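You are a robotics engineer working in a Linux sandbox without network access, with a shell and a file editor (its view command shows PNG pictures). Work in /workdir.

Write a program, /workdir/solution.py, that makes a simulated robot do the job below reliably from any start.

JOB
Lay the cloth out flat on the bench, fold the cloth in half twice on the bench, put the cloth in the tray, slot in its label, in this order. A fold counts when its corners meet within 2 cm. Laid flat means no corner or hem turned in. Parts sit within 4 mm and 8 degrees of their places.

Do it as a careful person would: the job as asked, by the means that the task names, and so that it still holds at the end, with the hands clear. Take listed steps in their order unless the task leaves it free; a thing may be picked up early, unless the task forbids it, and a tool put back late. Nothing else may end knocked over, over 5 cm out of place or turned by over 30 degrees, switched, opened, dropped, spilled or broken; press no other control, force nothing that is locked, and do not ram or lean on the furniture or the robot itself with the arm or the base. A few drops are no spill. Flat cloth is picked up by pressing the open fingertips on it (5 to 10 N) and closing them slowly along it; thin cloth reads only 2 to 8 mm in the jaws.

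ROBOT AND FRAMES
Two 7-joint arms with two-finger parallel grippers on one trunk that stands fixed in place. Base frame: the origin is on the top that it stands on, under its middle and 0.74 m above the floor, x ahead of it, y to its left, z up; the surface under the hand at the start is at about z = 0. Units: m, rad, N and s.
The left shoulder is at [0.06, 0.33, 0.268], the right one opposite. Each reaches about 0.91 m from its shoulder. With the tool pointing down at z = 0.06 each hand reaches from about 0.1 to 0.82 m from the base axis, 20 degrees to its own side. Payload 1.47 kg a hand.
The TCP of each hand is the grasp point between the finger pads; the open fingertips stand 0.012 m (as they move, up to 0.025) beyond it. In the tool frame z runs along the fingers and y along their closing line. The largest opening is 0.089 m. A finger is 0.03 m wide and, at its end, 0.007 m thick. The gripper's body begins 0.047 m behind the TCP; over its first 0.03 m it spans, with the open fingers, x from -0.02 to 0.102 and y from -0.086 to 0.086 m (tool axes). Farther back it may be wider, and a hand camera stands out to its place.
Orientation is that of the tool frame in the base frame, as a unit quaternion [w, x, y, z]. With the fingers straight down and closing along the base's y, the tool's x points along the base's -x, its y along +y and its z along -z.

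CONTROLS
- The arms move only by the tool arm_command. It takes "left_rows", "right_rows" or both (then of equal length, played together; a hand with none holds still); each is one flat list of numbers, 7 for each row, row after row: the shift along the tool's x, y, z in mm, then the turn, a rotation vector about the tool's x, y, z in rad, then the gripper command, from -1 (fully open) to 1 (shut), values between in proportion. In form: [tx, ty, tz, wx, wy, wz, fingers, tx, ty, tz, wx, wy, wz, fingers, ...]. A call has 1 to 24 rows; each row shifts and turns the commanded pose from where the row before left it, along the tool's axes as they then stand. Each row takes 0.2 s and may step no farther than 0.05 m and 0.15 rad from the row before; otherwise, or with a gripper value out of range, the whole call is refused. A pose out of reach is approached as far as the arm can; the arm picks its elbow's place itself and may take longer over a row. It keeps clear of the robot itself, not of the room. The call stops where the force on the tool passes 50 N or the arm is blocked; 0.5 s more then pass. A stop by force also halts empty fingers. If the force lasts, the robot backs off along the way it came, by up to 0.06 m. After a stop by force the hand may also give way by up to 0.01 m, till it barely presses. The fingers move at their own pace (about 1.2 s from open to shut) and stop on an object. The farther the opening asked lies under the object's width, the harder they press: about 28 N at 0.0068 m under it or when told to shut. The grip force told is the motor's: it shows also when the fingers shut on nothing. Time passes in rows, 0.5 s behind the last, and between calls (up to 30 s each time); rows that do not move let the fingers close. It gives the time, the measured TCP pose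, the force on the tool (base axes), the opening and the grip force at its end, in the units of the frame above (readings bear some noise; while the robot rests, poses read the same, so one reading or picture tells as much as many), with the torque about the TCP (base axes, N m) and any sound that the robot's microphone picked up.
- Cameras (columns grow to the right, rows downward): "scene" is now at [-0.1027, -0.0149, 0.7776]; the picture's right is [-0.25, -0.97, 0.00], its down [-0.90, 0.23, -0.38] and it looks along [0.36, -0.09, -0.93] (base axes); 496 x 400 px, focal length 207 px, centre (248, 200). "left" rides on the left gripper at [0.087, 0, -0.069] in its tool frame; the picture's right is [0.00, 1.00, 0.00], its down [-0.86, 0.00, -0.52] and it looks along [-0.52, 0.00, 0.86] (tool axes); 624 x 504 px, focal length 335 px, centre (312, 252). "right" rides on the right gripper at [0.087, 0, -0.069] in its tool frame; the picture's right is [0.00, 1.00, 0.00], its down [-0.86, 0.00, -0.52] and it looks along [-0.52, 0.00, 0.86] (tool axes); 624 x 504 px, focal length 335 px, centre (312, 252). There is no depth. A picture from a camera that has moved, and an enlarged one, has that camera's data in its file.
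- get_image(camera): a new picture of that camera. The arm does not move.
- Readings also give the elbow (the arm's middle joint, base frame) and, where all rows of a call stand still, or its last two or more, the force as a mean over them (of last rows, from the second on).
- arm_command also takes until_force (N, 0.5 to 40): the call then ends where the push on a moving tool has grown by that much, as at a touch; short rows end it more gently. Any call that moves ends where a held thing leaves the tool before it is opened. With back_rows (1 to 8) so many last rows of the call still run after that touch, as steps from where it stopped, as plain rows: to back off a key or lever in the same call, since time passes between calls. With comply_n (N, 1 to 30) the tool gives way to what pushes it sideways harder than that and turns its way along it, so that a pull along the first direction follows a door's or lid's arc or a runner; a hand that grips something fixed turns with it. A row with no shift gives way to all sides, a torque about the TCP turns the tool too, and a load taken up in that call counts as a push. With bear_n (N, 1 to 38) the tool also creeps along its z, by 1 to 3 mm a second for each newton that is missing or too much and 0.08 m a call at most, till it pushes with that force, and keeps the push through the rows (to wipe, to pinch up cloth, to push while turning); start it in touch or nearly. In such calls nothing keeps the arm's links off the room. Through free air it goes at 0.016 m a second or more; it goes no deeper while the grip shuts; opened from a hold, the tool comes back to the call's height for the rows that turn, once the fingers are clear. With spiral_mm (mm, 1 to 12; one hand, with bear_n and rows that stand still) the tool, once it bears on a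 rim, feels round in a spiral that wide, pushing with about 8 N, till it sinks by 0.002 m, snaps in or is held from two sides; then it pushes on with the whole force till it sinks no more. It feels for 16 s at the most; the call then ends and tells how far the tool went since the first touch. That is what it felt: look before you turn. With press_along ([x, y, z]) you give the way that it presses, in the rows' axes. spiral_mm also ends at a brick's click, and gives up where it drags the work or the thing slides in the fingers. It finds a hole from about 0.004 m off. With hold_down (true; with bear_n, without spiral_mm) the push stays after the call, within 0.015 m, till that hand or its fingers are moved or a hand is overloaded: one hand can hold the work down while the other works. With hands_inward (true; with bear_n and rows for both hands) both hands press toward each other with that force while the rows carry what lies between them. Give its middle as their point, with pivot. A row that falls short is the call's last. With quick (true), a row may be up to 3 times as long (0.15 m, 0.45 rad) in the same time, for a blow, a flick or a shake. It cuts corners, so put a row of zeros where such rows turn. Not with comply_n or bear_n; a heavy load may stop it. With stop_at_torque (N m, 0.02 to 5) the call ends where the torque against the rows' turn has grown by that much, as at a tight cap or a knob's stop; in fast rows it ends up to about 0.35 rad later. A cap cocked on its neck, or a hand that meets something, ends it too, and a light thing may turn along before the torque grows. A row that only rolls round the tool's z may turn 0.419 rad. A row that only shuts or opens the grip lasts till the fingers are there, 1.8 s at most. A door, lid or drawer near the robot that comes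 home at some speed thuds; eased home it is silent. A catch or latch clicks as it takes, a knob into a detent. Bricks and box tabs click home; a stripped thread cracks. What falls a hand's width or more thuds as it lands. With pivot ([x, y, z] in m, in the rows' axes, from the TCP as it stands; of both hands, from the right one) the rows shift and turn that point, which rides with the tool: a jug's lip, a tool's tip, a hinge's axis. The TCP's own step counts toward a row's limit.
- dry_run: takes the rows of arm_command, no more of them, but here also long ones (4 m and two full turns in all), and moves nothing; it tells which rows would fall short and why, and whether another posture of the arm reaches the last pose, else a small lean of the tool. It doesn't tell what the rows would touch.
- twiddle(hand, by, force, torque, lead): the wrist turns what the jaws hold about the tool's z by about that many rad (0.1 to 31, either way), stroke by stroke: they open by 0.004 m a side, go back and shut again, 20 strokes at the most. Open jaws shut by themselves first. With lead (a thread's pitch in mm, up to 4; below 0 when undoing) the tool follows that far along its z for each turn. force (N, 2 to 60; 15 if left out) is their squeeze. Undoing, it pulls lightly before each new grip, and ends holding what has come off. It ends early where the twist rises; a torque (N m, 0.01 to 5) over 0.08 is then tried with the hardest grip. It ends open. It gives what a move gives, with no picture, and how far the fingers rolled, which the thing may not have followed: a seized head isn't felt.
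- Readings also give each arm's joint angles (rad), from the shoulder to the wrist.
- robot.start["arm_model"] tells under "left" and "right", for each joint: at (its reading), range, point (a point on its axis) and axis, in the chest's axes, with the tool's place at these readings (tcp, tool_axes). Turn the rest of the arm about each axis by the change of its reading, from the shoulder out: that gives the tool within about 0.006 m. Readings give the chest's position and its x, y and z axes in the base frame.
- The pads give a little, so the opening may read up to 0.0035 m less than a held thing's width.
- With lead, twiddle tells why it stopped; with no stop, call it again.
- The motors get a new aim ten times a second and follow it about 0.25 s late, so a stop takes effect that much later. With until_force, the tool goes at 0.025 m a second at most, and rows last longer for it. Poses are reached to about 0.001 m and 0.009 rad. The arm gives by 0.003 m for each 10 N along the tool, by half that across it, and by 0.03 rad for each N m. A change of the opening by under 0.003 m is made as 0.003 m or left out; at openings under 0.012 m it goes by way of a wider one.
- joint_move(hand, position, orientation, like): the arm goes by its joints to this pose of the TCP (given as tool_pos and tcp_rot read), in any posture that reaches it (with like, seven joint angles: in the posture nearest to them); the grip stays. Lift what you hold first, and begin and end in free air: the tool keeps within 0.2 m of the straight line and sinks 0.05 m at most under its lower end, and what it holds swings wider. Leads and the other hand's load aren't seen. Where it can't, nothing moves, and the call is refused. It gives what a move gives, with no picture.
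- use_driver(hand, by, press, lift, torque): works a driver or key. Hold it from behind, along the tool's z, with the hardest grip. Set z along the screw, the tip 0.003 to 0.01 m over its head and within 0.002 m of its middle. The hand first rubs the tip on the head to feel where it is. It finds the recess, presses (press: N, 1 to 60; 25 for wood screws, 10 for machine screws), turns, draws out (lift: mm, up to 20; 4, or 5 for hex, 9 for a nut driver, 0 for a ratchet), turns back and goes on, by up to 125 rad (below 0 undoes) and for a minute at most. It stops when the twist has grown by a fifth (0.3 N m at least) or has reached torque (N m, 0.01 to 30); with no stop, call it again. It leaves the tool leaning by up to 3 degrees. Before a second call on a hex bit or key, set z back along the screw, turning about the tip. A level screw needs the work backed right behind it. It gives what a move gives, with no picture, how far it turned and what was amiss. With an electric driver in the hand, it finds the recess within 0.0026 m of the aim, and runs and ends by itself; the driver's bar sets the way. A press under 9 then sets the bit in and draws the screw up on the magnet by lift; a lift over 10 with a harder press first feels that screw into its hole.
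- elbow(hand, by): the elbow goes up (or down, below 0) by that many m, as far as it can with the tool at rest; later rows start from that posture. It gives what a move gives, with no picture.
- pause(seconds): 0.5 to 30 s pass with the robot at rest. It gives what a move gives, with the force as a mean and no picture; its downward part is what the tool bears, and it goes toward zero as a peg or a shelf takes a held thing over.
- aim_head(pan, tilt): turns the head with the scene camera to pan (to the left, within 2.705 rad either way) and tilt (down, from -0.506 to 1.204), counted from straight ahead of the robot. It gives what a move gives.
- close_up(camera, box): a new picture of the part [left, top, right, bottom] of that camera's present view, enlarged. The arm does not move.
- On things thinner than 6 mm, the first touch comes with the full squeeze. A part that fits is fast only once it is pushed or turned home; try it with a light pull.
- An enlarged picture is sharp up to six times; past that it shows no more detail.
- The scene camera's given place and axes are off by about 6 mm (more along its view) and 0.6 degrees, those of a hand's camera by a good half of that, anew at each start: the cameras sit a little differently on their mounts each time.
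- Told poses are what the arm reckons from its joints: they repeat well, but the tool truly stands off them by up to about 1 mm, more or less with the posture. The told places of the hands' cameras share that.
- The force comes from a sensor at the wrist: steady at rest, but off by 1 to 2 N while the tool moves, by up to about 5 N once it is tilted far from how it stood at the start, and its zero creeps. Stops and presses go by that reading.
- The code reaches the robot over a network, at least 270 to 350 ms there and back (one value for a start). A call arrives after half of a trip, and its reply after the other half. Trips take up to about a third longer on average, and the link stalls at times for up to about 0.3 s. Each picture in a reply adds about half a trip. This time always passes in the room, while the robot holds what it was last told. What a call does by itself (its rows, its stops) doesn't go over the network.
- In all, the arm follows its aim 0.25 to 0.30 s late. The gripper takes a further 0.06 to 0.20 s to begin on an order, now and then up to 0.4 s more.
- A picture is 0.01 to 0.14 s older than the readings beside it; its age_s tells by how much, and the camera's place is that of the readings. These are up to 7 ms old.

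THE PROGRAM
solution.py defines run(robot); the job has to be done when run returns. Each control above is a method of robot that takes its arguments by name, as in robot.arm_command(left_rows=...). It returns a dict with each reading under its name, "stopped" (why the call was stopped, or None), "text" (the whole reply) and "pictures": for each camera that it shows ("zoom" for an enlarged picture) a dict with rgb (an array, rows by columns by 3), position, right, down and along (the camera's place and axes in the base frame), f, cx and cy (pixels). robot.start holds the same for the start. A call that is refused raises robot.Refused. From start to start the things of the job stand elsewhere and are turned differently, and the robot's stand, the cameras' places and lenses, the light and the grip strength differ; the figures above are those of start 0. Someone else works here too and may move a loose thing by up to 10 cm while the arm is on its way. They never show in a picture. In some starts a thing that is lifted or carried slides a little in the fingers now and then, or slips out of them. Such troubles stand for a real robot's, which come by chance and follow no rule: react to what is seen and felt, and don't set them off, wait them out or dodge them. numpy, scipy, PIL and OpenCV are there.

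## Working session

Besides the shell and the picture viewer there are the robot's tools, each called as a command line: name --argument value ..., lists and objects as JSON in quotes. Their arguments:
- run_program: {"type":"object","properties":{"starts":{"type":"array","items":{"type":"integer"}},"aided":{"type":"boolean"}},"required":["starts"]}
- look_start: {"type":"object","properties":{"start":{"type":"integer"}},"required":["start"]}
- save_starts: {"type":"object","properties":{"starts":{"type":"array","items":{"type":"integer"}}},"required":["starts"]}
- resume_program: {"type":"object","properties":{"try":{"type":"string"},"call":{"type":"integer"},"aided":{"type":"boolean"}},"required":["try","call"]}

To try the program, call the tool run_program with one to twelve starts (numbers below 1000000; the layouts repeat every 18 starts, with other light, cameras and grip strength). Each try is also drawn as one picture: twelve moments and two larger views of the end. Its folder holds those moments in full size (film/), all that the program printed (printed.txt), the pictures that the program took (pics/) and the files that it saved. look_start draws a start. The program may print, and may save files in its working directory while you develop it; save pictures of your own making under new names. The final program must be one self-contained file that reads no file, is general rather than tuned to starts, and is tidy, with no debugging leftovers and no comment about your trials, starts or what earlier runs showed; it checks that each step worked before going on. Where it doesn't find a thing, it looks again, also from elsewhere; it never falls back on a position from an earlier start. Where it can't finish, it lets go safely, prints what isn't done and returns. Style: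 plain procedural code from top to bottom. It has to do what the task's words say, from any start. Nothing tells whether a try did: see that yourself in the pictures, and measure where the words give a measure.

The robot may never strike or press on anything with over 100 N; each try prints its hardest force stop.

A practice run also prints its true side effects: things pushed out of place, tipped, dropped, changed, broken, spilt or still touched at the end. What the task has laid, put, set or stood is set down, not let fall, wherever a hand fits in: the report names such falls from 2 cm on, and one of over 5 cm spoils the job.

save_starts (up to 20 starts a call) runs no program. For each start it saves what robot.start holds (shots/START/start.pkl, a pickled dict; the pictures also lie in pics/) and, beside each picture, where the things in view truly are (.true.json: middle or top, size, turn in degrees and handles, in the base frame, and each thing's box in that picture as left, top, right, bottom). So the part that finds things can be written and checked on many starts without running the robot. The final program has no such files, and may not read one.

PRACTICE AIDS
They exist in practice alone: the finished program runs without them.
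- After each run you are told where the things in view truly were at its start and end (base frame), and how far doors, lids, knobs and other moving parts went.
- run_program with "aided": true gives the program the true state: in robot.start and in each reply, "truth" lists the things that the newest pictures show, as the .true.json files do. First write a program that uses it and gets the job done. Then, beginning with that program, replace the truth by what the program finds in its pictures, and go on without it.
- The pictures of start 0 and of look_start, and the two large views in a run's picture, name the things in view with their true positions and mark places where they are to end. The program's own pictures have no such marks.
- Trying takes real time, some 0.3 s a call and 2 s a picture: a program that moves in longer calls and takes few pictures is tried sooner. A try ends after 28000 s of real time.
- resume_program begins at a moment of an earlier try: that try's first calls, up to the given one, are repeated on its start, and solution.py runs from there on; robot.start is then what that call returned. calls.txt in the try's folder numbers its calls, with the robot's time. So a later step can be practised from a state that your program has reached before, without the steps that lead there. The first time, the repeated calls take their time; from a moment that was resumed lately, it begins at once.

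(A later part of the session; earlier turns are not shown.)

run_program --starts '[100,101,102,104]'

```text
start 100: the program ran to its end; ended at 236 s after 113 calls; force stops 0; side effects: none; picture: runs/168_start100/film.png
truly, at the start (base frame, m): cloth middle [0.184, -0.716, 0.006], its own corners [[0.318, -0.822, 0.003], [0.325, -0.614, 0.005], [0.035, -0.633, 0.001], [0.044, -0.772, 0.001]], 60% lying open; bench top [0.225, -0.22, 0.0], turned 90.0 degrees; tray top [0.38, 0.01, 0.014], turned 90.0 degrees; label card middle [0.55, -0.03, 0.035], turned 90.0 degrees; tray middle [0.38, 0.01, 0.037], turned 90.0 degrees; fabric project board middle [0.42, 0.01, 0.012], turned 90.0 degrees
truly, at the end (base frame, m): cloth middle [0.368, 0.006, 0.018], its own corners [[0.28, -0.044, 0.015], [0.295, -0.044, 0.018], [0.279, -0.053, 0.015], [0.284, -0.045, 0.015]], 27% lying open; bench top [0.225, -0.22, 0.0], turned 90.0 degrees; tray top [0.38, 0.01, 0.014], turned 90.0 degrees; label card middle [0.272, 0.01, 0.065], turned 90.0 degrees; tray middle [0.38, 0.01, 0.037], turned 90.0 degrees; fabric project board middle [0.42, 0.01, 0.012], turned 90.0 degrees

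start 101: the program ran to its end; ended at 258 s after 119 calls; force stops 0; side effects: none; picture: runs/168_start101/film.png
truly, at the start (base frame, m): cloth middle [0.179, -0.651, 0.006], its own corners [[0.299, -0.772, 0.003], [0.332, -0.567, 0.005], [0.042, -0.549, 0.001], [0.033, -0.686, 0.001]], 60% lying open; bench top [0.225, -0.22, 0.0], turned 90.0 degrees; tray top [0.38, 0.01, 0.014], turned 90.0 degrees; label card middle [0.55, -0.03, 0.035], turned 90.0 degrees; tray middle [0.38, 0.01, 0.037], turned 90.0 degrees; fabric project board middle [0.42, 0.01, 0.012], turned 90.0 degrees
truly, at the end (base frame, m): cloth middle [0.379, 0.004, 0.018], its own corners [[0.305, -0.057, 0.015], [0.308, -0.054, 0.018], [0.321, -0.09, 0.015], [0.311, -0.066, 0.015]], 29% lying open; bench top [0.225, -0.22, 0.0], turned 90.0 degrees; tray top [0.379, 0.01, 0.014], turned 90.0 degrees; label card middle [0.269, 0.01, 0.065], turned 90.0 degrees; tray middle [0.378, 0.01, 0.037], turned 90.0 degrees; fabric project board middle [0.419, 0.01, 0.012], turned 90.0 degrees

start 102: the program ran to its end; ended at 248 s after 116 calls; force stops 0; side effects: none; picture: runs/168_start102/film.png
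truly, at the start (base frame, m): cloth middle [0.183, -0.711, 0.006], its own corners [[0.309, -0.827, 0.003], [0.332, -0.62, 0.005], [0.041, -0.617, 0.001], [0.04, -0.755, 0.001]], 60% lying open; bench top [0.225, -0.22, 0.0], turned 90.0 degrees; tray top [0.38, 0.01, 0.014], turned 90.0 degrees; label card middle [0.55, -0.03, 0.035], turned 90.0 degrees; tray middle [0.38, 0.01, 0.037], turned 90.0 degrees; fabric project board middle [0.42, 0.01, 0.012], turned 90.0 degrees
truly, at the end (base frame, m): cloth middle [0.383, 0.01, 0.018], its own corners [[0.311, -0.057, 0.015], [0.307, -0.048, 0.018], [0.306, -0.071, 0.018], [0.316, -0.055, 0.016]], 28% lying open; bench top [0.225, -0.22, 0.0], turned 90.0 degrees; tray top [0.38, 0.01, 0.014], turned 90.0 degrees; label card middle [0.27, 0.01, 0.065], turned 90.0 degrees; tray middle [0.38, 0.01, 0.037], turned 90.0 degrees; fabric project board middle [0.42, 0.01, 0.012], turned 90.0 degrees

start 104: the program ran to its end; ended at 486 s after 304 calls; force stops 0; side effects: none; picture: runs/168_start104/film.png
truly, at the start (base frame, m): cloth middle [0.193, -0.7, 0.006], its own corners [[0.328, -0.806, 0.003], [0.333, -0.597, 0.005], [0.043, -0.617, 0.001], [0.054, -0.755, 0.001]], 59% lying open; bench top [0.225, -0.22, 0.0], turned 90.0 degrees; tray top [0.38, 0.01, 0.014], turned 90.0 degrees; label card middle [0.55, -0.03, 0.035], turned 90.0 degrees; tray middle [0.38, 0.01, 0.037], turned 90.0 degrees; fabric project board middle [0.42, 0.01, 0.012], turned 90.0 degrees
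truly, at the end (base frame, m): cloth middle [0.382, 0.007, 0.018], its own corners [[0.313, -0.058, 0.015], [0.307, -0.048, 0.017], [0.309, -0.074, 0.018], [0.318, -0.066, 0.015]], 27% lying open; bench top [0.225, -0.22, 0.0], turned 90.0 degrees; tray top [0.38, 0.01, 0.014], turned 90.0 degrees; label card middle [0.421, -0.25, 0.001], turned 26.0 degrees; tray middle [0.38, 0.01, 0.037], turned 90.0 degrees; fabric project board middle [0.42, 0.01, 0.012], turned 90.0 degrees
Trying again: the left hand did not get there (stopped in row 5 (left hand): the held thing left the tool; the commanded pose is now the measured one).
Trying again: the left arm was stopped (stopped (left hand): the held thing left the tool; the commanded pose is now the measured one).
Trying again: the label was not gripped.
Trying again: the label was not gripped.
Trying again: the label was not gripped.
Trying again: the label was not gripped.
Trying again: the label was not gripped.
Trying again: the label was not gripped.
Gave up: the label could not be slotted in. Not done: slot in the label.
```

```bash
cd /workdir; ls runs/168_start101 runs/168_start101/film; ls runs/168_start101/pics | head -80; cat dev/mont.py; cat runs/168_start101/calls.txt | cut -c1-150 | sed -n 1,130p
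```

```text
runs/168_start101:
calls.txt
film
film.png
pics
printed.txt
solution.py

runs/168_start101/film:
00_0s.png
01_24s.png
02_34s.png
03_59s.png
04_80s.png
05_94s.png
06_112s.png
07_134s.png
08_162s.png
09_193s.png
10_220s.png
11_258s.png
000_left.json
000_left.png
000_right.json
000_right.png
000_scene.json
000_scene.png
002_left.json
002_left.png
006_right.json
006_right.png
016_right.json
016_right.png
020_left.json
020_left.png
021_right.json
021_right.png
033_left.json
033_left.png
034_right.json
034_right.png
036_left.json
036_left.png
037_right.json
037_right.png
040_left.json
040_left.png
041_right.json
041_right.png
051_right.json
051_right.png
059_right.json
059_right.png
064_left.json
064_left.png
065_right.json
065_right.png
085_right.json
085_right.png
090_left.json
090_left.png
092_left.json
092_left.png
107_left.json
107_left.png
110_left.json
110_left.png
140_left.json
140_left.png
143_left.json
143_left.png
146_left.json
146_left.png
147_zoom.json
147_zoom.png
import sys,glob,os
from PIL import Image, ImageDraw
out=sys.argv[1]; cols=int(sys.argv[2]); sc=float(sys.argv[3]); files=sys.argv[4:]
ims=[Image.open(f).convert('RGB') for f in files]
w=int(max(i.width for i in ims)*sc); h=int(max(i.height for i in ims)*sc)
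W=Image.new('RGB',(w*cols,h*((len(ims)+cols-1)//cols)))
for k,(i,f) in enumerate(zip(ims,files)):
    i=i.resize((int(i.width*sc),int(i.height*sc)),Image.LANCZOS)
    d=ImageDraw.Draw(i); t='/'.join(f.split('/')[-3:]).replace('/pics/',' ').replace('.png','')
    d.rectangle([0,0,6*len(t)+4,12],fill=(0,0,0)); d.text((2,0),t,fill=(0,255,255))
    W.paste(i,((k%cols)*w,(k//cols)*h))
W.save('/workdir/pics/'+out+'.png')
1 4.6 s joint_move
2 4.9 s get_image
3 10.4 s joint_move
4 11.5 s arm_command
5 11.9 s get_image
6 14.7 s arm_command
7 18.0 s arm_command
8 23.8 s arm_command
9 27.2 s arm_command
10 28.8 s arm_command
11 31.1 s arm_command
12 31.5 s get_image
13 34.2 s arm_command
14 37.3 s arm_command
15 37.7 s get_image
16 38.3 s get_image
17 40.3 s arm_command
18 42.4 s arm_command
19 44.4 s arm_command
20 45.9 s arm_command
21 58.8 s arm_command
22 62.5 s arm_command
23 67.8 s arm_command
24 68.2 s get_image
25 68.8 s get_image
26 70.7 s arm_command
27 71.0 s get_image
28 71.6 s get_image
29 73.9 s arm_command
30 74.2 s get_image
31 74.8 s get_image
32 76.7 s arm_command
33 78.0 s arm_command
34 79.7 s arm_command
35 81.4 s arm_command
36 83.9 s arm_command
37 86.4 s arm_command
38 88.5 s arm_command
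39 88.8 s get_image
40 91.3 s arm_command
41 93.9 s arm_command
42 99.7 s arm_command
43 101.2 s arm_command
44 104.7 s arm_command
45 105.0 s get_image
46 108.8 s arm_command
47 112.3 s arm_command
48 112.7 s get_image
49 113.2 s get_image
50 115.4 s arm_command
51 118.0 s arm_command
52 120.6 s arm_command
53 122.1 s arm_command
54 123.6 s arm_command
55 125.1 s arm_command
56 134.2 s arm_command
57 137.6 s arm_command
58 142.1 s arm_command
59 147.2 s arm_command
60 149.2 s arm_command
61 151.8 s arm_command
62 155.1 s joint_move
63 157.3 s joint_move
64 158.9 s arm_command
65 159.3 s get_image
66 162.4 s arm_command
67 164.1 s arm_command
68 165.2 s joint_move
69 165.5 s get_image
70 169.3 s arm_command
71 169.8 s get_image
72 172.5 s arm_command
73 175.5 s arm_command
74 177.0 s arm_command
75 178.5 s arm_command
76 180.1 s arm_command
77 182.4 s arm_command
78 188.9 s arm_command
79 192.8 s arm_command
80 194.5 s arm_command
81 196.8 s arm_command
82 198.7 s arm_command
83 199.1 s get_image
84 200.5 s joint_move
85 201.6 s arm_command
86 202.0 s get_image
87 206.2 s arm_command
88 207.9 s arm_command
89 209.8 s arm_command
90 212.5 s arm_command
91 216.4 s arm_command
92 219.7 s arm_command
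93 220.8 s arm_command
94 221.9 s arm_command
95 223.7 s arm_command
96 224.8 s arm_command
97 225.9 s arm_command
98 227.6 s arm_command
99 228.7 s arm_command
100 229.8 s arm_command
101 232.0 s arm_command
102 233.3 s arm_command
103 234.3 s arm_command
104 236.5 s arm_command
105 237.9 s arm_command
106 239.0 s arm_command
107 242.4 s arm_command
108 243.7 s arm_command
109 245.4 s arm_command
110 248.0 s joint_move
111 250.1 s arm_command
112 250.5 s get_image
113 252.2 s joint_move
114 253.3 s arm_command
115 253.7 s get_image
116 255.9 s joint_move
117 257.0 s arm_command
118 257.4 s get_image
119 258.0 s close_up
```

View /workdir/runs/168_start101/film.png

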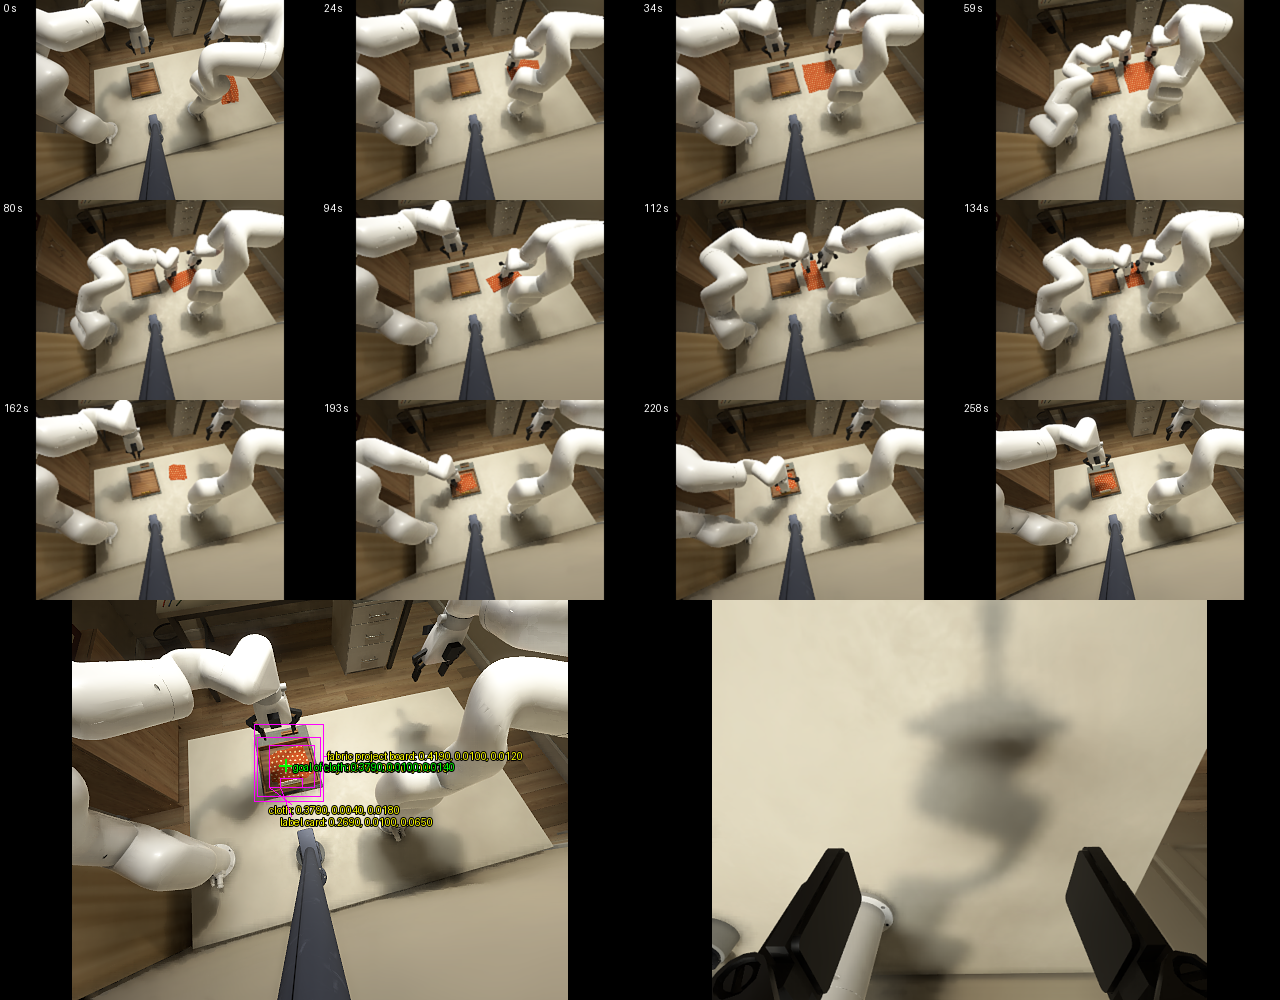

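```bash
cd /workdir; cat > dev/crop.py <<'E'
import sys, numpy as np, cv2
from PIL import Image, ImageDraw
out=sys.argv[1]; cols=int(sys.argv[2]); S=int(sys.argv[3]); files=sys.argv[4:]
W=Image.new('RGB',(S*cols,S*((len(files)+cols-1)//cols)))
for k,f in enumerate(files):
    im=Image.open(f).convert('RGB'); a=np.asarray(im).astype(float)+4
    r=np.log(a[...,0]/a[...,1]); r-=np.median(r[a[...,1]>=np.percentile(a[...,1],75)])
    m=cv2.morphologyEx((r>0.62).astype(np.uint8),cv2.MORPH_OPEN,np.ones((3,3),np.uint8))
    n,l,st,_=cv2.connectedComponentsWithStats(m)
    if n>1:
        x,y,w,h,_=st[1+st[1:,4].argmax()]; s=max(w,h)*0.6; cx,cy=x+w/2,y+h/2
        im=im.crop((int(cx-s),int(cy-s),int(cx+s),int(cy+s)))
    im=im.resize((S,S),Image.LANCZOS); d=ImageDraw.Draw(im); t='/'.join(f.split('/')[-3:]).replace('/pics/',' ').replace('.png','')
    d.rectangle([0,0,6*len(t)+4,12],fill=(0,0,0)); d.text((2,0),t,fill=(0,255,255))
    W.paste(im,((k%cols)*S,(k//cols)*S))
W.save('/workdir/pics/'+out+'.png')
E
for s in 100 101 102 104; do ls runs/168_start$s/pics/*.png | xargs -n1 basename | tr '\n' ' ' | cut -c150-520; echo; done
```

```text
037_right.png 040_left.png 041_right.png 051_right.png 059_right.png 064_left.png 065_right.png 087_right.png 091_left.png 094_left.png 108_left.png 111_left.png 131_left.png 134_left.png 138_left.png 139_zoom.png 140_zoom.png 141_zoom.png 

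037_right.png 040_left.png 041_right.png 051_right.png 059_right.png 064_left.png 065_right.png 085_right.png 090_left.png 092_left.png 107_left.png 110_left.png 140_left.png 143_left.png 146_left.png 147_zoom.png 

036_right.png 039_left.png 040_right.png 050_right.png 058_right.png 063_left.png 064_right.png 088_right.png 093_left.png 095_left.png 110_left.png 113_left.png 136_left.png 139_left.png 143_left.png 144_zoom.png 

 038_left.png 039_right.png 042_left.png 043_right.png 053_right.png 061_right.png 066_left.png 067_right.png 088_right.png 092_left.png 095_left.png 108_left.png 111_left.png 124_left.png 127_left.png 131_left.png 132_zoom.png 133_zoom.png 134_zoom.png 137_left.png 138_zoom.png 153_left.png 156_left.png 159_left.png 160_zoom.png 162_zoom.png 163_zoom.png 166_left.png 
```

```bash
cd /workdir/runs; python3 ../dev/crop.py m 4 380 168_start100/pics/{059_right,087_right,094_left,108_left}.png 168_start101/pics/{059_right,085_right,092_left,107_left}.png 168_start102/pics/{058_right,088_right,095_left,110_left}.png 168_start104/pics/{061_right,088_right,095_left,108_left}.png
```

```text
(no output)
```

View /workdir/pics/m.png

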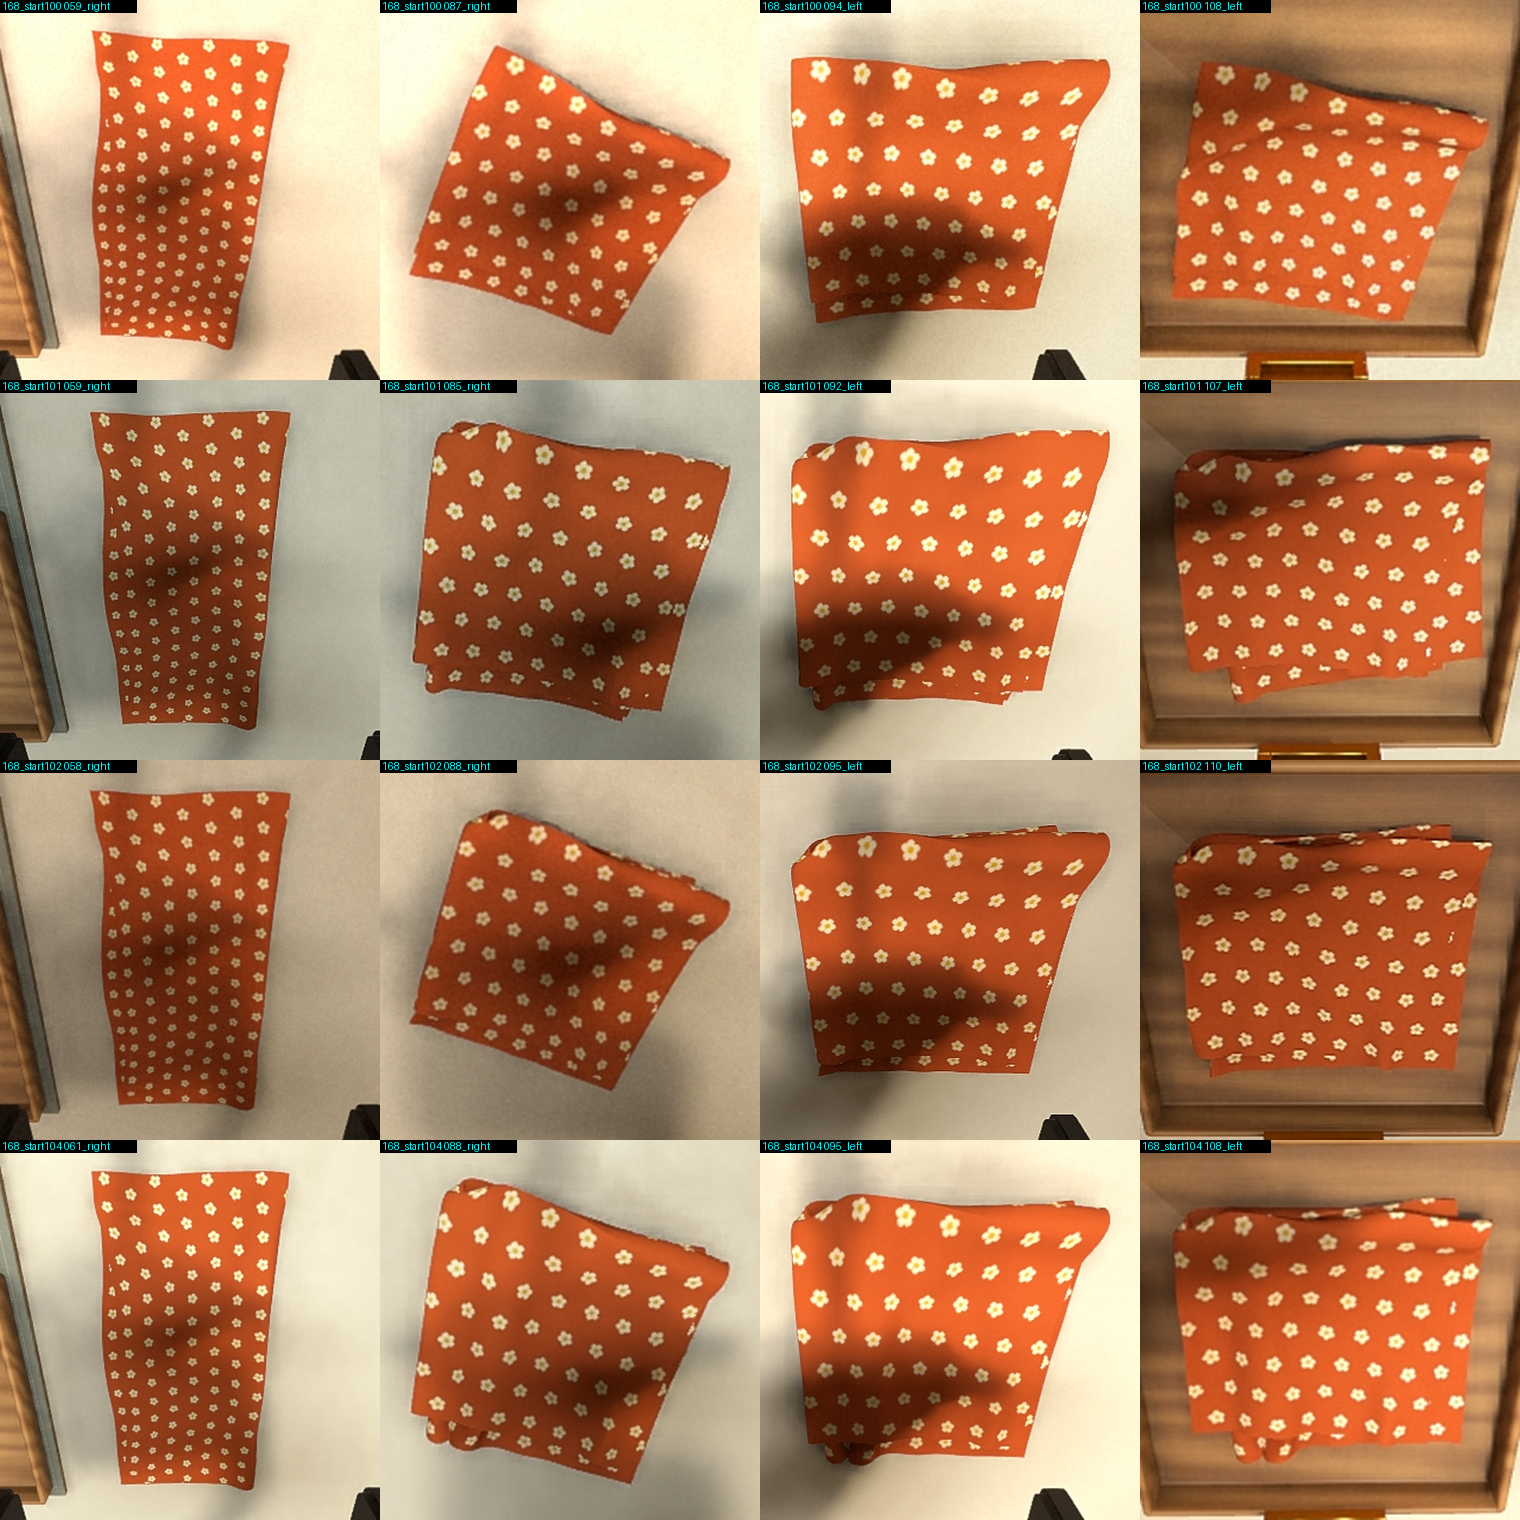

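```bash
cd /workdir; ls dev bak bak/v1; ls runs | sed 's/_start/ /' | awk '{a[$1]=a[$1]" "$2} END{for(k in a) print k":"a[k]}' | sort | tr '\n' ';'; echo; cd src; for f in t_c7.py t_u.py t_w.py t_t.py t_f.py t_g.py t_h.py t_two.py t_x.py t_q.py; do echo "## $f"; cat $f; done
```

```text
bak:
v1

bak/v1:
a_base.py
b_see.py
c_find.py
d_cloth.py
dbg.py
e_label.py
off.py
t_all.py
t_begin.py
t_c.py
t_c2.py
t_c3.py
t_c4.py
t_c5.py
t_c6.py
t_c7.py
t_d.py
t_f.py
t_flat.py
t_g.py
t_h.py
t_j.py
t_l.py
t_lab1.py
t_lab2.py
t_p.py
t_q.py
t_s.py
t_t.py
t_two.py
t_u.py
t_w.py
t_x.py

dev:
c_cal.py
col.py
crop.py
e1.py
e10.py
e11.py
e12.py
e13.py
e14.py
e15.py
e16.py
e17.py
e18.py
e19.py
e2.py
e20.py
e21.py
e22.py
e23.py
e24.py
e3.py
e4.py
e5.py
e6.py
e7.py
e8.py
e9.py
fing.py
fing2.py
grid.py
kin.py
lab.sh
last.sh
lib0.py
mont.py
show.sh
t1.py
tri.py
util.py
002: 0;003: 0;004: 0;005: 0;006: 0;007: 0;008: 0;009: 0;010: 0;011: 0;012: 0;013: 0;014: 0;015: 0;016: 0;017: 0;018: 0;019: 0;020: 0;021: 0;022: 0;023: 0;024: 0;025: 0;026: 0;027: 0;028: 0;029: 1 11 3 7;030: 0;031: 0;032: 21 22;033: 21;034: 22;035: 0;036: 22;037: 22;038: 22;039: 22;040: 1 21 22 7;041: 21;042: 21;043: 21;044: 22;045: 22;046: 1 21 22 7;047: 22;048: 22;049: 7;050: 21;051: 1;052: 21;053: 7;054: 21;055: 7;056: 1 11 21 22 3 7;057: 21;058: 7;059: 11;060: 3;061: 11;062: 7;063: 7;064: 11;065: 3;066: 7;067: 11;068: 3;069: 7;070: 11;071: 3;072: 21;073: 21;074: 7;075: 11;076: 3;077: 1 11 21 22 3 7;078: 22;079: 22;080: 22;081: 22;082: 22;083: 22;084: 22;085: 22;086: 22;087: 22;088: 22;089: 22;090: 22;091: 22;092: 22;093: 22;094: 22;095: 22;096: 22 3;097: 22;098: 22;099: 22;100: 22;101: 3;102: 22;103: 22;104: 3;105: 22;106: 22;107: 22;108: 22;109: 22;110: 22;111: 22;112: 3;113: 22;114: 3;115: 40 41 42 43 44 45;116: 41;117: 41;118: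 41;119: 41;120: 41;121: 41;122: 41;123: 45;124: 45;125: 40;126: 41;127: 45;128: 40;129: 41;130: 45;131: 41;132: 45;133: 40;134: 41;135: 41;136: 41;137: 41;138: 45;139: 44;140: 42;141: 40;142: 22;143: 41;144: 45;145: 41;146: 45;147: 44;148: 42;149: 45;150: 40;151: 41;152: 41;153: 40;154: 45;155: 40;156: 41;157: 40;158: 45;159: 42;160: 44;161: 41;162: 40;163: 40;164: 43 46 47 48 49 57;165: 40 43 50 51 52 53 54 55 56 57 58 59;166: 43;167: 60 61 62 63 64 75;168: 100 101 102 104;
## t_c7.py

def run(robot):
    resume(robot)
    H = T("H", "left")
    W0, F, DEPTH, tilt, SIDEWAYS = T("W0", 0.04), T("F", 12), T("DEPTH", 0.028), T("T0", 2), T("SV", 0.0)
    def trailing(point, z, way, tilt):
        return {H: (at(point, z), down(way - 90, 0, -tilt))}
    def fold_of(outline):
        quad = corners(outline, LANDING)
        ahead = heading(quad[1] - quad[0]) - 90
        u, v = axes(ahead)
        origin = (quad[0] + quad[1]) / 2 - 0.05 * u + SIDEWAYS * v
        return origin + (reach(outline, origin, u) + W0 / 2 - DEPTH + TIPS * np.sin(np.radians(tilt))) * u, ahead, u
    spot, ahead, u = fold_of(cloth_outline(snap("right"), 0.006)[0])
    if H == "left": move({"right": overlook("right", work_place() - [0.0, 0.25], 0.30)})
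    else: move({"left": (np.array([0.50, 0.14, 0.45]), pose("left")[1])})
    move(with_jaws(trailing(spot - 0.04 * u, 0.15, ahead, 0), OPEN))
    spot, ahead, u = fold_of(cloth_outline(snap(H), 0.006)[0])
    local("packet", u, H)
    move(with_jaws(trailing(spot, 0.07, ahead, tilt), W0), trailing(spot, 0.05, ahead, tilt), step=0.02)
    free = twist(H)
    touch(H, 0.0)
    un = []
    for k in range(T("TRIES", 4)):
        play({H: [(pose(H)[0], down(ahead - 90, 0, -tilt), W0)] * 3}, bear_n=F)
        un.append(round(float((twist(H) - free) / (F * (W0 + 0.007) / 2)), 2))
        if abs(un[-1] - 0.3) < 0.35 or k == T("TRIES", 4) - 1: break
        tilt -= 1.2 * np.sign(un[-1] - 0.3)
    here, turn = pose(H)
    play({H: [(here - at(u, 0) * (W0 - max(w, 0.008)) / 2, turn, w) for w in list(np.linspace(W0, 0.012, 5)) + [0, 0, 0]]}, bear_n=F)
    local("scoop %d" % mm(width(H)), u, H); dbg(un, tilt)
    tray, facing = state["tray"][:2], 90 + wrap(state["tray"][2], 90)
    u, v = axes(facing); tray = tray + SIDEWAYS * v
    tip = pose(H)[0][:2] - TIPS * np.sin(np.radians(tilt)) * axes(ahead)[0]; d = axes(ahead)[0]
    def tips_at(back, z, t): return trailing(tip + (TIPS * np.sin(np.radians(t)) - back) * d, z, ahead, t)
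    if T("RE", None):
        z, t, back, opening = T("RE", None)
        move(tips_at(T("B0", 0.013), z + 0.004, t), step=0.012)
        local("tilted", d, H)
        play({H: [(*pose(H), opening)] * 3})
        play(route([tips_at(T("B0", 0.013) + back, z + 0.004 - back * T("DOWN", 0.3), t)], 0.005))
        set_jaws([H], 0.0)
        local("closed %d" % mm(width(H)), d, H)
    else:
        move(tips_at(0, 0.05, tilt), step=0.015)
    for group in T("PATH", None):
        # points give the fingertips' place along the way, the TCP's height and the tilt
        move(*[trailing(tray + (f + TIPS * np.sin(np.radians(t))) * u, z, facing, t) for f, z, t in group], step=T("STEP", 0.012))
        local("%d" % mm(group[-1][0]), u, H)
    set_jaws([H], T("WO", 0.026))
    move({H: (pose(H)[0] + at(0.015 * u, 0.025), pose(H)[1])}, step=0.012)
    rise([H], 0.14, 0.012)
    move(with_jaws({H: overlook(H, tray, 0.25)}, OPEN))
    local("end", u, H)
## t_u.py

def legs(hands=("left",)):
    l, r = pose("left")[0], pose("right")[0]
    v = unit((l - r)[:2]); u = np.array([v[1], -v[0]]); out = []
    for h in hands:
        outline = cloth_outline(snap(h), 0.003)[0]
        far, near = (corner(outline, s * u, SIDE[h] * v) - pose(h)[0][:2] for s in (1, -1))
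        out.append("z%d: %d %d" % (mm(l[2]), mm(far @ u + near @ u), mm((far - near) @ v)))
    C = tquad() - l[:2]
    return out[0] + " (%s %s)" % (mm([(C[0] + C[1]) @ u, (C[3] + C[2]) @ u]), mm([(C[0] - C[1]) @ v, (C[3] - C[2]) @ v]))

def run(robot):
    resume(robot)
    park_left(); snap("left")
    for k, (SL, SR) in enumerate(T("AIMS", [(0, 0)])):
        outline = see_cloth(work_place() + [0.02, 0.06], 0.28)
        strip("strip")
        quad = corners(outline)
        ahead = heading(quad[1] - quad[2])
        u, v = axes(ahead)
        left, right = approach(quad.mean(0), ahead, 0.055)
        far, near = corner(left, u, v), corner(left, -u, v)
        ahead = heading(far - near)
        u, v = axes(ahead)
        origin = (far + near) / 2
        C = tquad(); mid = (C[0] + C[1]) / 2; cr = (corner(right, u, -v) + corner(right, -u, -v)) / 2
        ends = reach(left, origin, v) - T("INL", 0.022), T("INR", 0.016) - reach(right, origin, -v)
        pl, pr = origin + ends[0] * v + SL * u / 1000, origin + ends[1] * v + SR * u / 1000
        middle, half, leans, ahead = (pl + pr) / 2, np.linalg.norm(pl - pr) / 2, (4, 11), heading(pl - pr) - 90
        move(with_jaws(pair(middle, 0.07, ahead, half, 90, leans), 0.056), pair(middle, 0.042, ahead, half, 90, leans), step=0.02)
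        half = pinch(0.056, 12, 4) - 0.001
        ws = [[mm(width(h)) for h in BOTH]]
        for _ in range(2):
            jam = [h for h in BOTH if width(h) > 0.006]
            if jam:
                play({h: [(*pose(h), 0.022 * (h in jam))] * 4 + [(*pose(h), 0.0)] * 6 for h in BOTH}, bear_n=12)
                ws.append([mm(width(h)) for h in BOTH])
        txt = []
        txt.append(legs())
        for z in T("ZS", ()):
            move(pair(middle, z, ahead, half, 90, leans), step=0.015)
            txt.append(legs())
        say("S", SL, SR, "aim", mm((origin - mid) @ u), "cr", mm((cr - origin) @ u), "w", ws, *txt)
        if k == len(T("AIMS", 0)) - 1:
            move(pair(middle, 0.18, ahead, half, 90, leans), step=0.015)
            local("  hang", axes(ahead)[0])
            return
        if T("ZS", ()): move(pair(middle, 0.032, ahead, half, 90, leans), step=0.012)
        play({h: [(*pose(h), w) for w in (0, 0.012, 0.024, 0.036, 0.048, 0.06, 0.068, 0.068)] for h in BOTH}, bear_n=T('FO', 10))
        rise(BOTH, 0.1, 0.015)
        park_left()
    see_cloth(work_place() + [0.02, 0.06], 0.28)
    strip("strip")
## t_w.py

def run(robot):
    resume(robot)
    P = dict(BACK=0.024, INL=0.012, INR=0.016, W0=0.03, LEANS=(4, 12), F=10, H=35); P.update(PAR)
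    snap("right"); strip("start")
    C = tquad(); W0, L = P["W0"], P["LEANS"]
    ahead = heading(C[0] - C[1]); u, v = axes(ahead)
    left, right = approach(C[0] - 0.07 * v - 0.06 * u, ahead, 0.06)
    fl, fr = corner(left, u, v), corner(right, u, -v)
    say("seen", mm([(fl - C[0]) @ u, (fl - C[0]) @ v]), "crease", mm([(fr - C[0]) @ u, (fr - C[0]) @ v]))
    a, b = C[0] - P["BACK"] * u - P["INL"] * v, fr - P["BACK"] * u + P["INR"] * v
    ahead = heading(a - b) - 90; u, v = axes(ahead); middle, half = (a + b) / 2, np.linalg.norm(a - b) / 2
    move(with_jaws(pair(middle, 0.07, ahead, half, 90, L), W0), pair(middle, 0.042, ahead, half, 90, L), step=0.02)
    half = pinch(W0, P["F"], P.get("TRIES", 3))
    snap("left"); snap("right"); strip("pinched"); say("w", [mm(width(h)) for h in BOTH])
    top, H = np.array([0.47, -0.22]) + [0, state["tray"][1] - 0.01] if state["tray"][1] < 0.2 else np.array([0.47, 0.0]), P["H"] if state["tray"][1] < 0.2 else 0
    u, v = axes(H)
    move(pair(middle, 0.06, ahead, half, 90, L), pair(top, 0.31, H, half, 90, L), step=0.02)
    snap("left"); rel("hang"); say("w", [mm(width(h)) for h in BOTH]); dpull("hang")
    move(*[pair(top - back * u, z, H, half, 90, L) for back, z in ((0.02, 0.275), (0.185, 0.125), (0.165, 0.095))], step=0.015)
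    for short in (0.07, 0.03, 0.0):
        snap("left"); C = tquad()
        aim = (C[1] + C[2]) / 2
        middle = aim - (P["BACK"] + short) * u - (P["INL"] + half) * v
        move(pair(middle, TIPS + max(0.018, 0.008 + 0.7 * short), H, half, 90, L), step=0.012)
    snap("left"); snap("right"); rel("over")
    move(pair(middle, 0.036, H, half, 90, L), step=0.005)
    play({h: [(*pose(h), 0.0)] * 4 for h in BOTH}, bear_n=3)
    play({h: [(*pose(h), W0 * k) for k in (0.25, 0.5, 0.75, 1)] for h in BOTH}, bear_n=3)
    rise(BOTH, 0.10, 0.015)
    snap("left"); snap("right"); rel("fold 2")
## t_t.py

def run(robot):
    resume(robot)
    outline = see_cloth(np.array(truth()["centre"][:2]), 0.2); rel("packet")
    quad = corners(outline)
    ahead = heading(quad[1] + quad[0] - quad[2] - quad[3])
    u, v = axes(ahead)
    edge = np.percentile(outline @ u, 88)
    band = outline[np.abs(outline @ u - (edge - 0.02)) < 0.012] @ v
    left, right = band.max() - INL, band.min() + INR
    middle = (edge - 0.01) * u + (left + right) / 2 * v; half = (left - right) / 2
    move({"right": (*pair(middle, 0.10, ahead, half + 0.03, 90, 12)["right"], 0.06)})
    move(with_jaws(pair(middle, 0.10, ahead, half, 90, 12), 0.06))
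    spot = {}
    for h in BOTH:
        o = cloth_outline(snap(h), 0.006)[0]; p = pose(h)[0][:2]
        spot[h] = p + (((o - p)[np.abs((o - p) @ v) < 0.012] @ u).max() - DEPTH + W0 / 2 + TIPS * np.sin(np.radians(TILT))) * u
    ahead = heading(spot["left"] - spot["right"]) - 90; u, v = axes(ahead); middle = (spot["left"] + spot["right"]) / 2
    move(with_jaws(pair(middle, 0.07, ahead, half, 90, LEAN, TILT), W0), pair(middle, 0.045, ahead, half, 90, LEAN, TILT), step=0.02)
    half = pinch(W0) + 0.001
    snap("left"); snap("right"); rel("pinched"); say([mm(width(h)) for h in BOTH], mm(half))
    tray, facing = state["tray"][:2], wrap(state["tray"][2], 90)
    lean = 12 if np.linalg.norm(tray - shoulder("right")[:2]) < 0.65 else 25
    move(pair(middle, 0.05, ahead, half, 90, LEAN), pair(middle - 0.07 * u, 0.21, ahead, half, 90, LEAN), step=0.015)
    snap("left"); snap("right"); rel("hang"); say([mm(width(h)) for h in BOTH])
    u = axes(facing)[0]
    move(pair(tray - 0.04 * u, 0.21, facing, half, 90, lean), pair(tray - 0.06 * u, 0.18, facing, half, 90, lean), step=0.02)
    snap("left"); rel("over tray")
    move(*[pair(tray + forth * u, z, facing, half, 90, lean, tilt)
           for forth, z, tilt in ((-0.05, 0.165, 0), (-0.02, 0.145, 0), (0.025, 0.10, 5), (0.07, 0.055, 15), (0.075, 0.05, 15))], step=0.012)
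    snap("left"); snap("right"); rel("laid")
    play({h: [(*pose(h), 0.025)] * 3 for h in BOTH})
    rise(BOTH, 0.13, 0.015)
    move({"right": (*overlook("right", work_place(), 0.2, -90), OPEN)})
    park_left()
    snap("left"); rel("in tray")
## t_f.py

def run(robot):
    resume(robot)
    outline = see_cloth(work_place())
    outline, ahead = first_fold(outline)
    outline = turn_strip(outline, ahead)
    second_fold(outline)
## t_g.py

def run(robot):
    resume(robot)
    snap("left")
    outline = second_fold(see_cloth(work_place() + [0.02, 0.06], 0.28))
    if T("TRAY", 1): put_in_tray(outline)
## t_h.py

def run(robot):
    resume(robot)
    put_in_tray(cloth_outline(snap("right"), 0.006)[0])
## t_two.py

def run(robot):
    begin(robot)
    find_tray()
    outline = find_cloth()
    outline = lay_flat(outline); dbg("flat?", is_flat(outline))
    outline, ahead = first_fold(outline)
    outline = turn_strip(outline, ahead)
    outline = second_fold(outline)
## t_x.py

def run(robot):
    resume(robot)
    outline, ahead = first_fold(cloth_outline(snap("right"))[0])
    outline = turn_strip(outline, ahead)
    outline = second_fold(outline)
## t_q.py

def run(robot):
    resume(robot)
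    print(truth())
    C = tquad(); print(mm(sides(C)), mm([np.linalg.norm(C[0] - C[2]), np.linalg.norm(C[1] - C[3])]))
    v = snap("right"); dzoom("right", v, at(C.mean(0), 0), 400)
```

```bash
cd /workdir; for d in runs/164*; do echo $d; cat $d/printed.txt | cut -c1-200; done; python3 - <<'E'
import json,glob
f=sorted(glob.glob('/workdir/shots/*/pics/*scene.true.json'))[:1] or sorted(glob.glob('/workdir/shots/*/*.true.json'))[:1]
print(f); print(open(f[0]).read()[:2500])
E
```

```text
runs/164_start43
not flat [204, 285, 143, 273] 0.0470
strip      top-bottom (ahead, left): right [4, -5] left [-4, -3] len [290, 288] top 14
strip      top-bottom (ahead, left): right [4, -6] left [-4, -3] len [291, 288] top 14
ridge [[4, 3]]
hang     along [8, -8, -8, 7] lat [-1, -2, 6, -3] z [2, 2, -8, 2] rot -4 max 20 top 178
packet   along [9, -2, -11, 5] lat [6, -3, -1, -2] z [-1, 1, 1, -1] rot 5 max 21 top 23
scoop 2.0 along [8, 1, -12, 3] lat [5, -3, 0, -2] z [-1, 1, 2, -1] rot 3 max 21 top 24
in tray  along [7, 8, -16, 2] lat [3, 3, -2, -4] z [-2, 1, 1, -2] rot -1 max 25 top 39
Trying again: the left hand did not get there (stopped in row 1 (left hand): the held thing left the tool; the commanded pose is now the measured one).
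Trying again: the label was not found in its stand.
Trying again: the label was not found in its stand.
Trying again: the left hand did not get there (out of reach).
Gave up: the label could not be slotted in. Not done: slot in the label.
runs/164_start46
not flat [205, 287, 146, 273] 0.0478
strip      top-bottom (ahead, left): right [5, -6] left [-7, -3] len [292, 288] top 14
strip      top-bottom (ahead, left): right [4, -7] left [-7, -3] len [293, 290] top 14
ridge [[4, 3]]
hang     along [6, -5, -3, 2] lat [2, -11, 5, 3] z [2, 2, -5, 2] rot 6 max 17 top 177
packet   along [3, -3, -3, 3] lat [3, -9, 2, 4] z [-1, 2, 1, -1] rot 7 max 15 top 27
scoop 2.1 along [2, -1, -4, 3] lat [3, -8, 2, 3] z [-1, 2, 1, -1] rot 6 max 12 top 31
in tray  along [1, 3, -6, 3] lat [0, -3, 2, 0] z [-1, 2, 1, -1] rot 0 max 11 top 39
card [272, 9, 65] 90.0 90
runs/164_start47
not flat [206, 290, 139, 278] 0.0485
strip      top-bottom (ahead, left): right [3, -4] left [-6, -3] len [291, 290] top 14
strip      top-bottom (ahead, left): right [3, -4] left [-5, -3] len [291, 290] top 14
ridge [[3, 3]]
hang     along [8, -5, -5, 2] lat [3, -10, 4, 4] z [3, 1, -6, 1] rot 6 max 18 top 178
packet   along [5, 0, -7, 2] lat [4, -8, 1, 3] z [-1, 2, -1, -1] rot 7 max 13 top 26
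scoop 3.2 along [6, -1, -6, 2] lat [3, -8, 2, 3] z [-1, 2, -1, -1] rot 6 max 14 top 41
in tray  along [6, -5, -3, 3] lat [2, -7, 2, 2] z [-2, -1, 3, 1] rot 4 max 13 top 43
card [271, 11, 65] 90.0 90
runs/164_start48
not flat [205, 284, 144, 272] 0.0469
strip      top-bottom (ahead, left): right [2, -3] left [-6, -4] len [291, 292] top 13
strip      top-bottom (ahead, left): right [3, -3] left [-6, -4] len [292, 293] top 13
ridge [[3, 4]]
hang     along [9, -4, -5, 0] lat [0, -4, 5, 0] z [4, 1, -5, 0] rot -0 max 17 top 179
not flat [157, 154, 148, 144] 0.0205
Traceback (most recent call last):
  File "solution.py", line 886, in run
    do_cloth(done)
    ~~~~~~~~^^^^^^
  File "solution.py", line 851, in do_cloth
    outline = next_step(outline, done)
  File "solution.py", line 842, in next_step
    if T("STRICT", 1) and len(done): raise KeyError("odd shape")  #DBG
                                     ^^^^^^^^^^^^^^^^^^^^^^^^^^^
KeyError: 'odd shape'
runs/164_start49
not flat [208, 293, 144, 280] 0.0497
strip      top-bottom (ahead, left): right [4, -8] left [-5, -10] len [292, 293] top 13
strip      top-bottom (ahead, left): right [5, -8] left [-5, -9] len [289, 290] top 13
ridge [[3, 9], [3, 9], [3, 9]]
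ridge [[4, 8], [4, 8], [4, 8]]
ridge [[3, 3]]
hang     along [6, -18, 7, 5] lat [-6, 1, 11, -7] z [-5, 9, 2, -5] rot -12 max 29 top 179
packet   along [1, 6, -4, -4] lat [0, -2, 8, -6] z [-1, 2, 0, -1] rot -7 max 14 top 21
scoop 3.7 along [0, 7, -3, -5] lat [-1, -1, 9, -7] z [-1, 2, 0, -1] rot -8 max 16 top 22
in tray  along [1, 9, -8, -2] lat [1, 0, 6, -7] z [-1, 2, 0, -1] rot -6 max 18 top 34
card [270, 10, 65] 90.0 90
runs/164_start57
not flat [205, 288, 140, 277] 0.0479
strip      top-bottom (ahead, left): right [1, -4] left [-5, -3] len [290, 290] top 13
strip      top-bottom (ahead, left): right [2, -3] left [-6, -3] len [291, 291] top 13
ridge [[3, 3]]
hang     along [2, -2, -2, 1] lat [-3, 0, 7, -4] z [1, 3, -4, 1] rot -6 max 12 top 178
not flat [154, 152, 149, 146] 0.0207
Traceback (most recent call last):
  File "solution.py", line 886, in run
    do_cloth(done)
    ~~~~~~~~^^^^^^
  File "solution.py", line 851, in do_cloth
    outline = next_step(outline, done)
  File "solution.py", line 842, in next_step
    if T("STRICT", 1) and len(done): raise KeyError("odd shape")  #DBG
                                     ^^^^^^^^^^^^^^^^^^^^^^^^^^^
KeyError: 'odd shape'
['/workdir/shots/0/pics/000_scene.true.json']
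{"time_s": 0.0, "things": [{"name": "cloth", "centre": [0.198, -0.669, 0.006], "corners": [[0.356, -0.597, 0.005], [0.068, -0.557, 0.001], [0.05, -0.694, 0.001], [0.308, -0.799, 0.003]], "top_z": 0.03, "own_corners": [[0.308, -0.799, 0.003], [0.356, -0.597, 0.005], [0.068, -0.557, 0.001], [0.05, -0.694, 0.001]], "lies_open": 0.6, "box": [368, 182, 401, 202]}, {"name": "bench", "top": [0.225, -0.22, 0.0], "size": [1.28, 0.81], "yaw": 90.0}, {"name": "tray", "top": [0.38, 0.01, 0.014], "size": [0.208, 0.208], "yaw": 90.0}, {"name": "label card", "centre": [0.55, -0.03, 0.035], "size": [0.082, 0.053, 0.002], "yaw": 90.0, "tilt": 90, "foot_top_z": [0.009, 0.062], "box": [206, 124, 225, 134]}, {"name": "tray", "centre": [0.38, 0.01, 0.037], "size": [0.224, 0.225, 0.056], "yaw": 90.0, "tilt": 0, "foot_top_z": [0.009, 0.065], "box": [184, 137, 246, 196]}, {"name": "fabric project board", "centre": [0.42, 0.01, 0.012], "size": [0.245, 0.33, 0.023], "yaw": 90.0, "tilt": 0, "foot_top_z": [0.0, 0.023], "box": [181, 125, 250, 200]}]}
```

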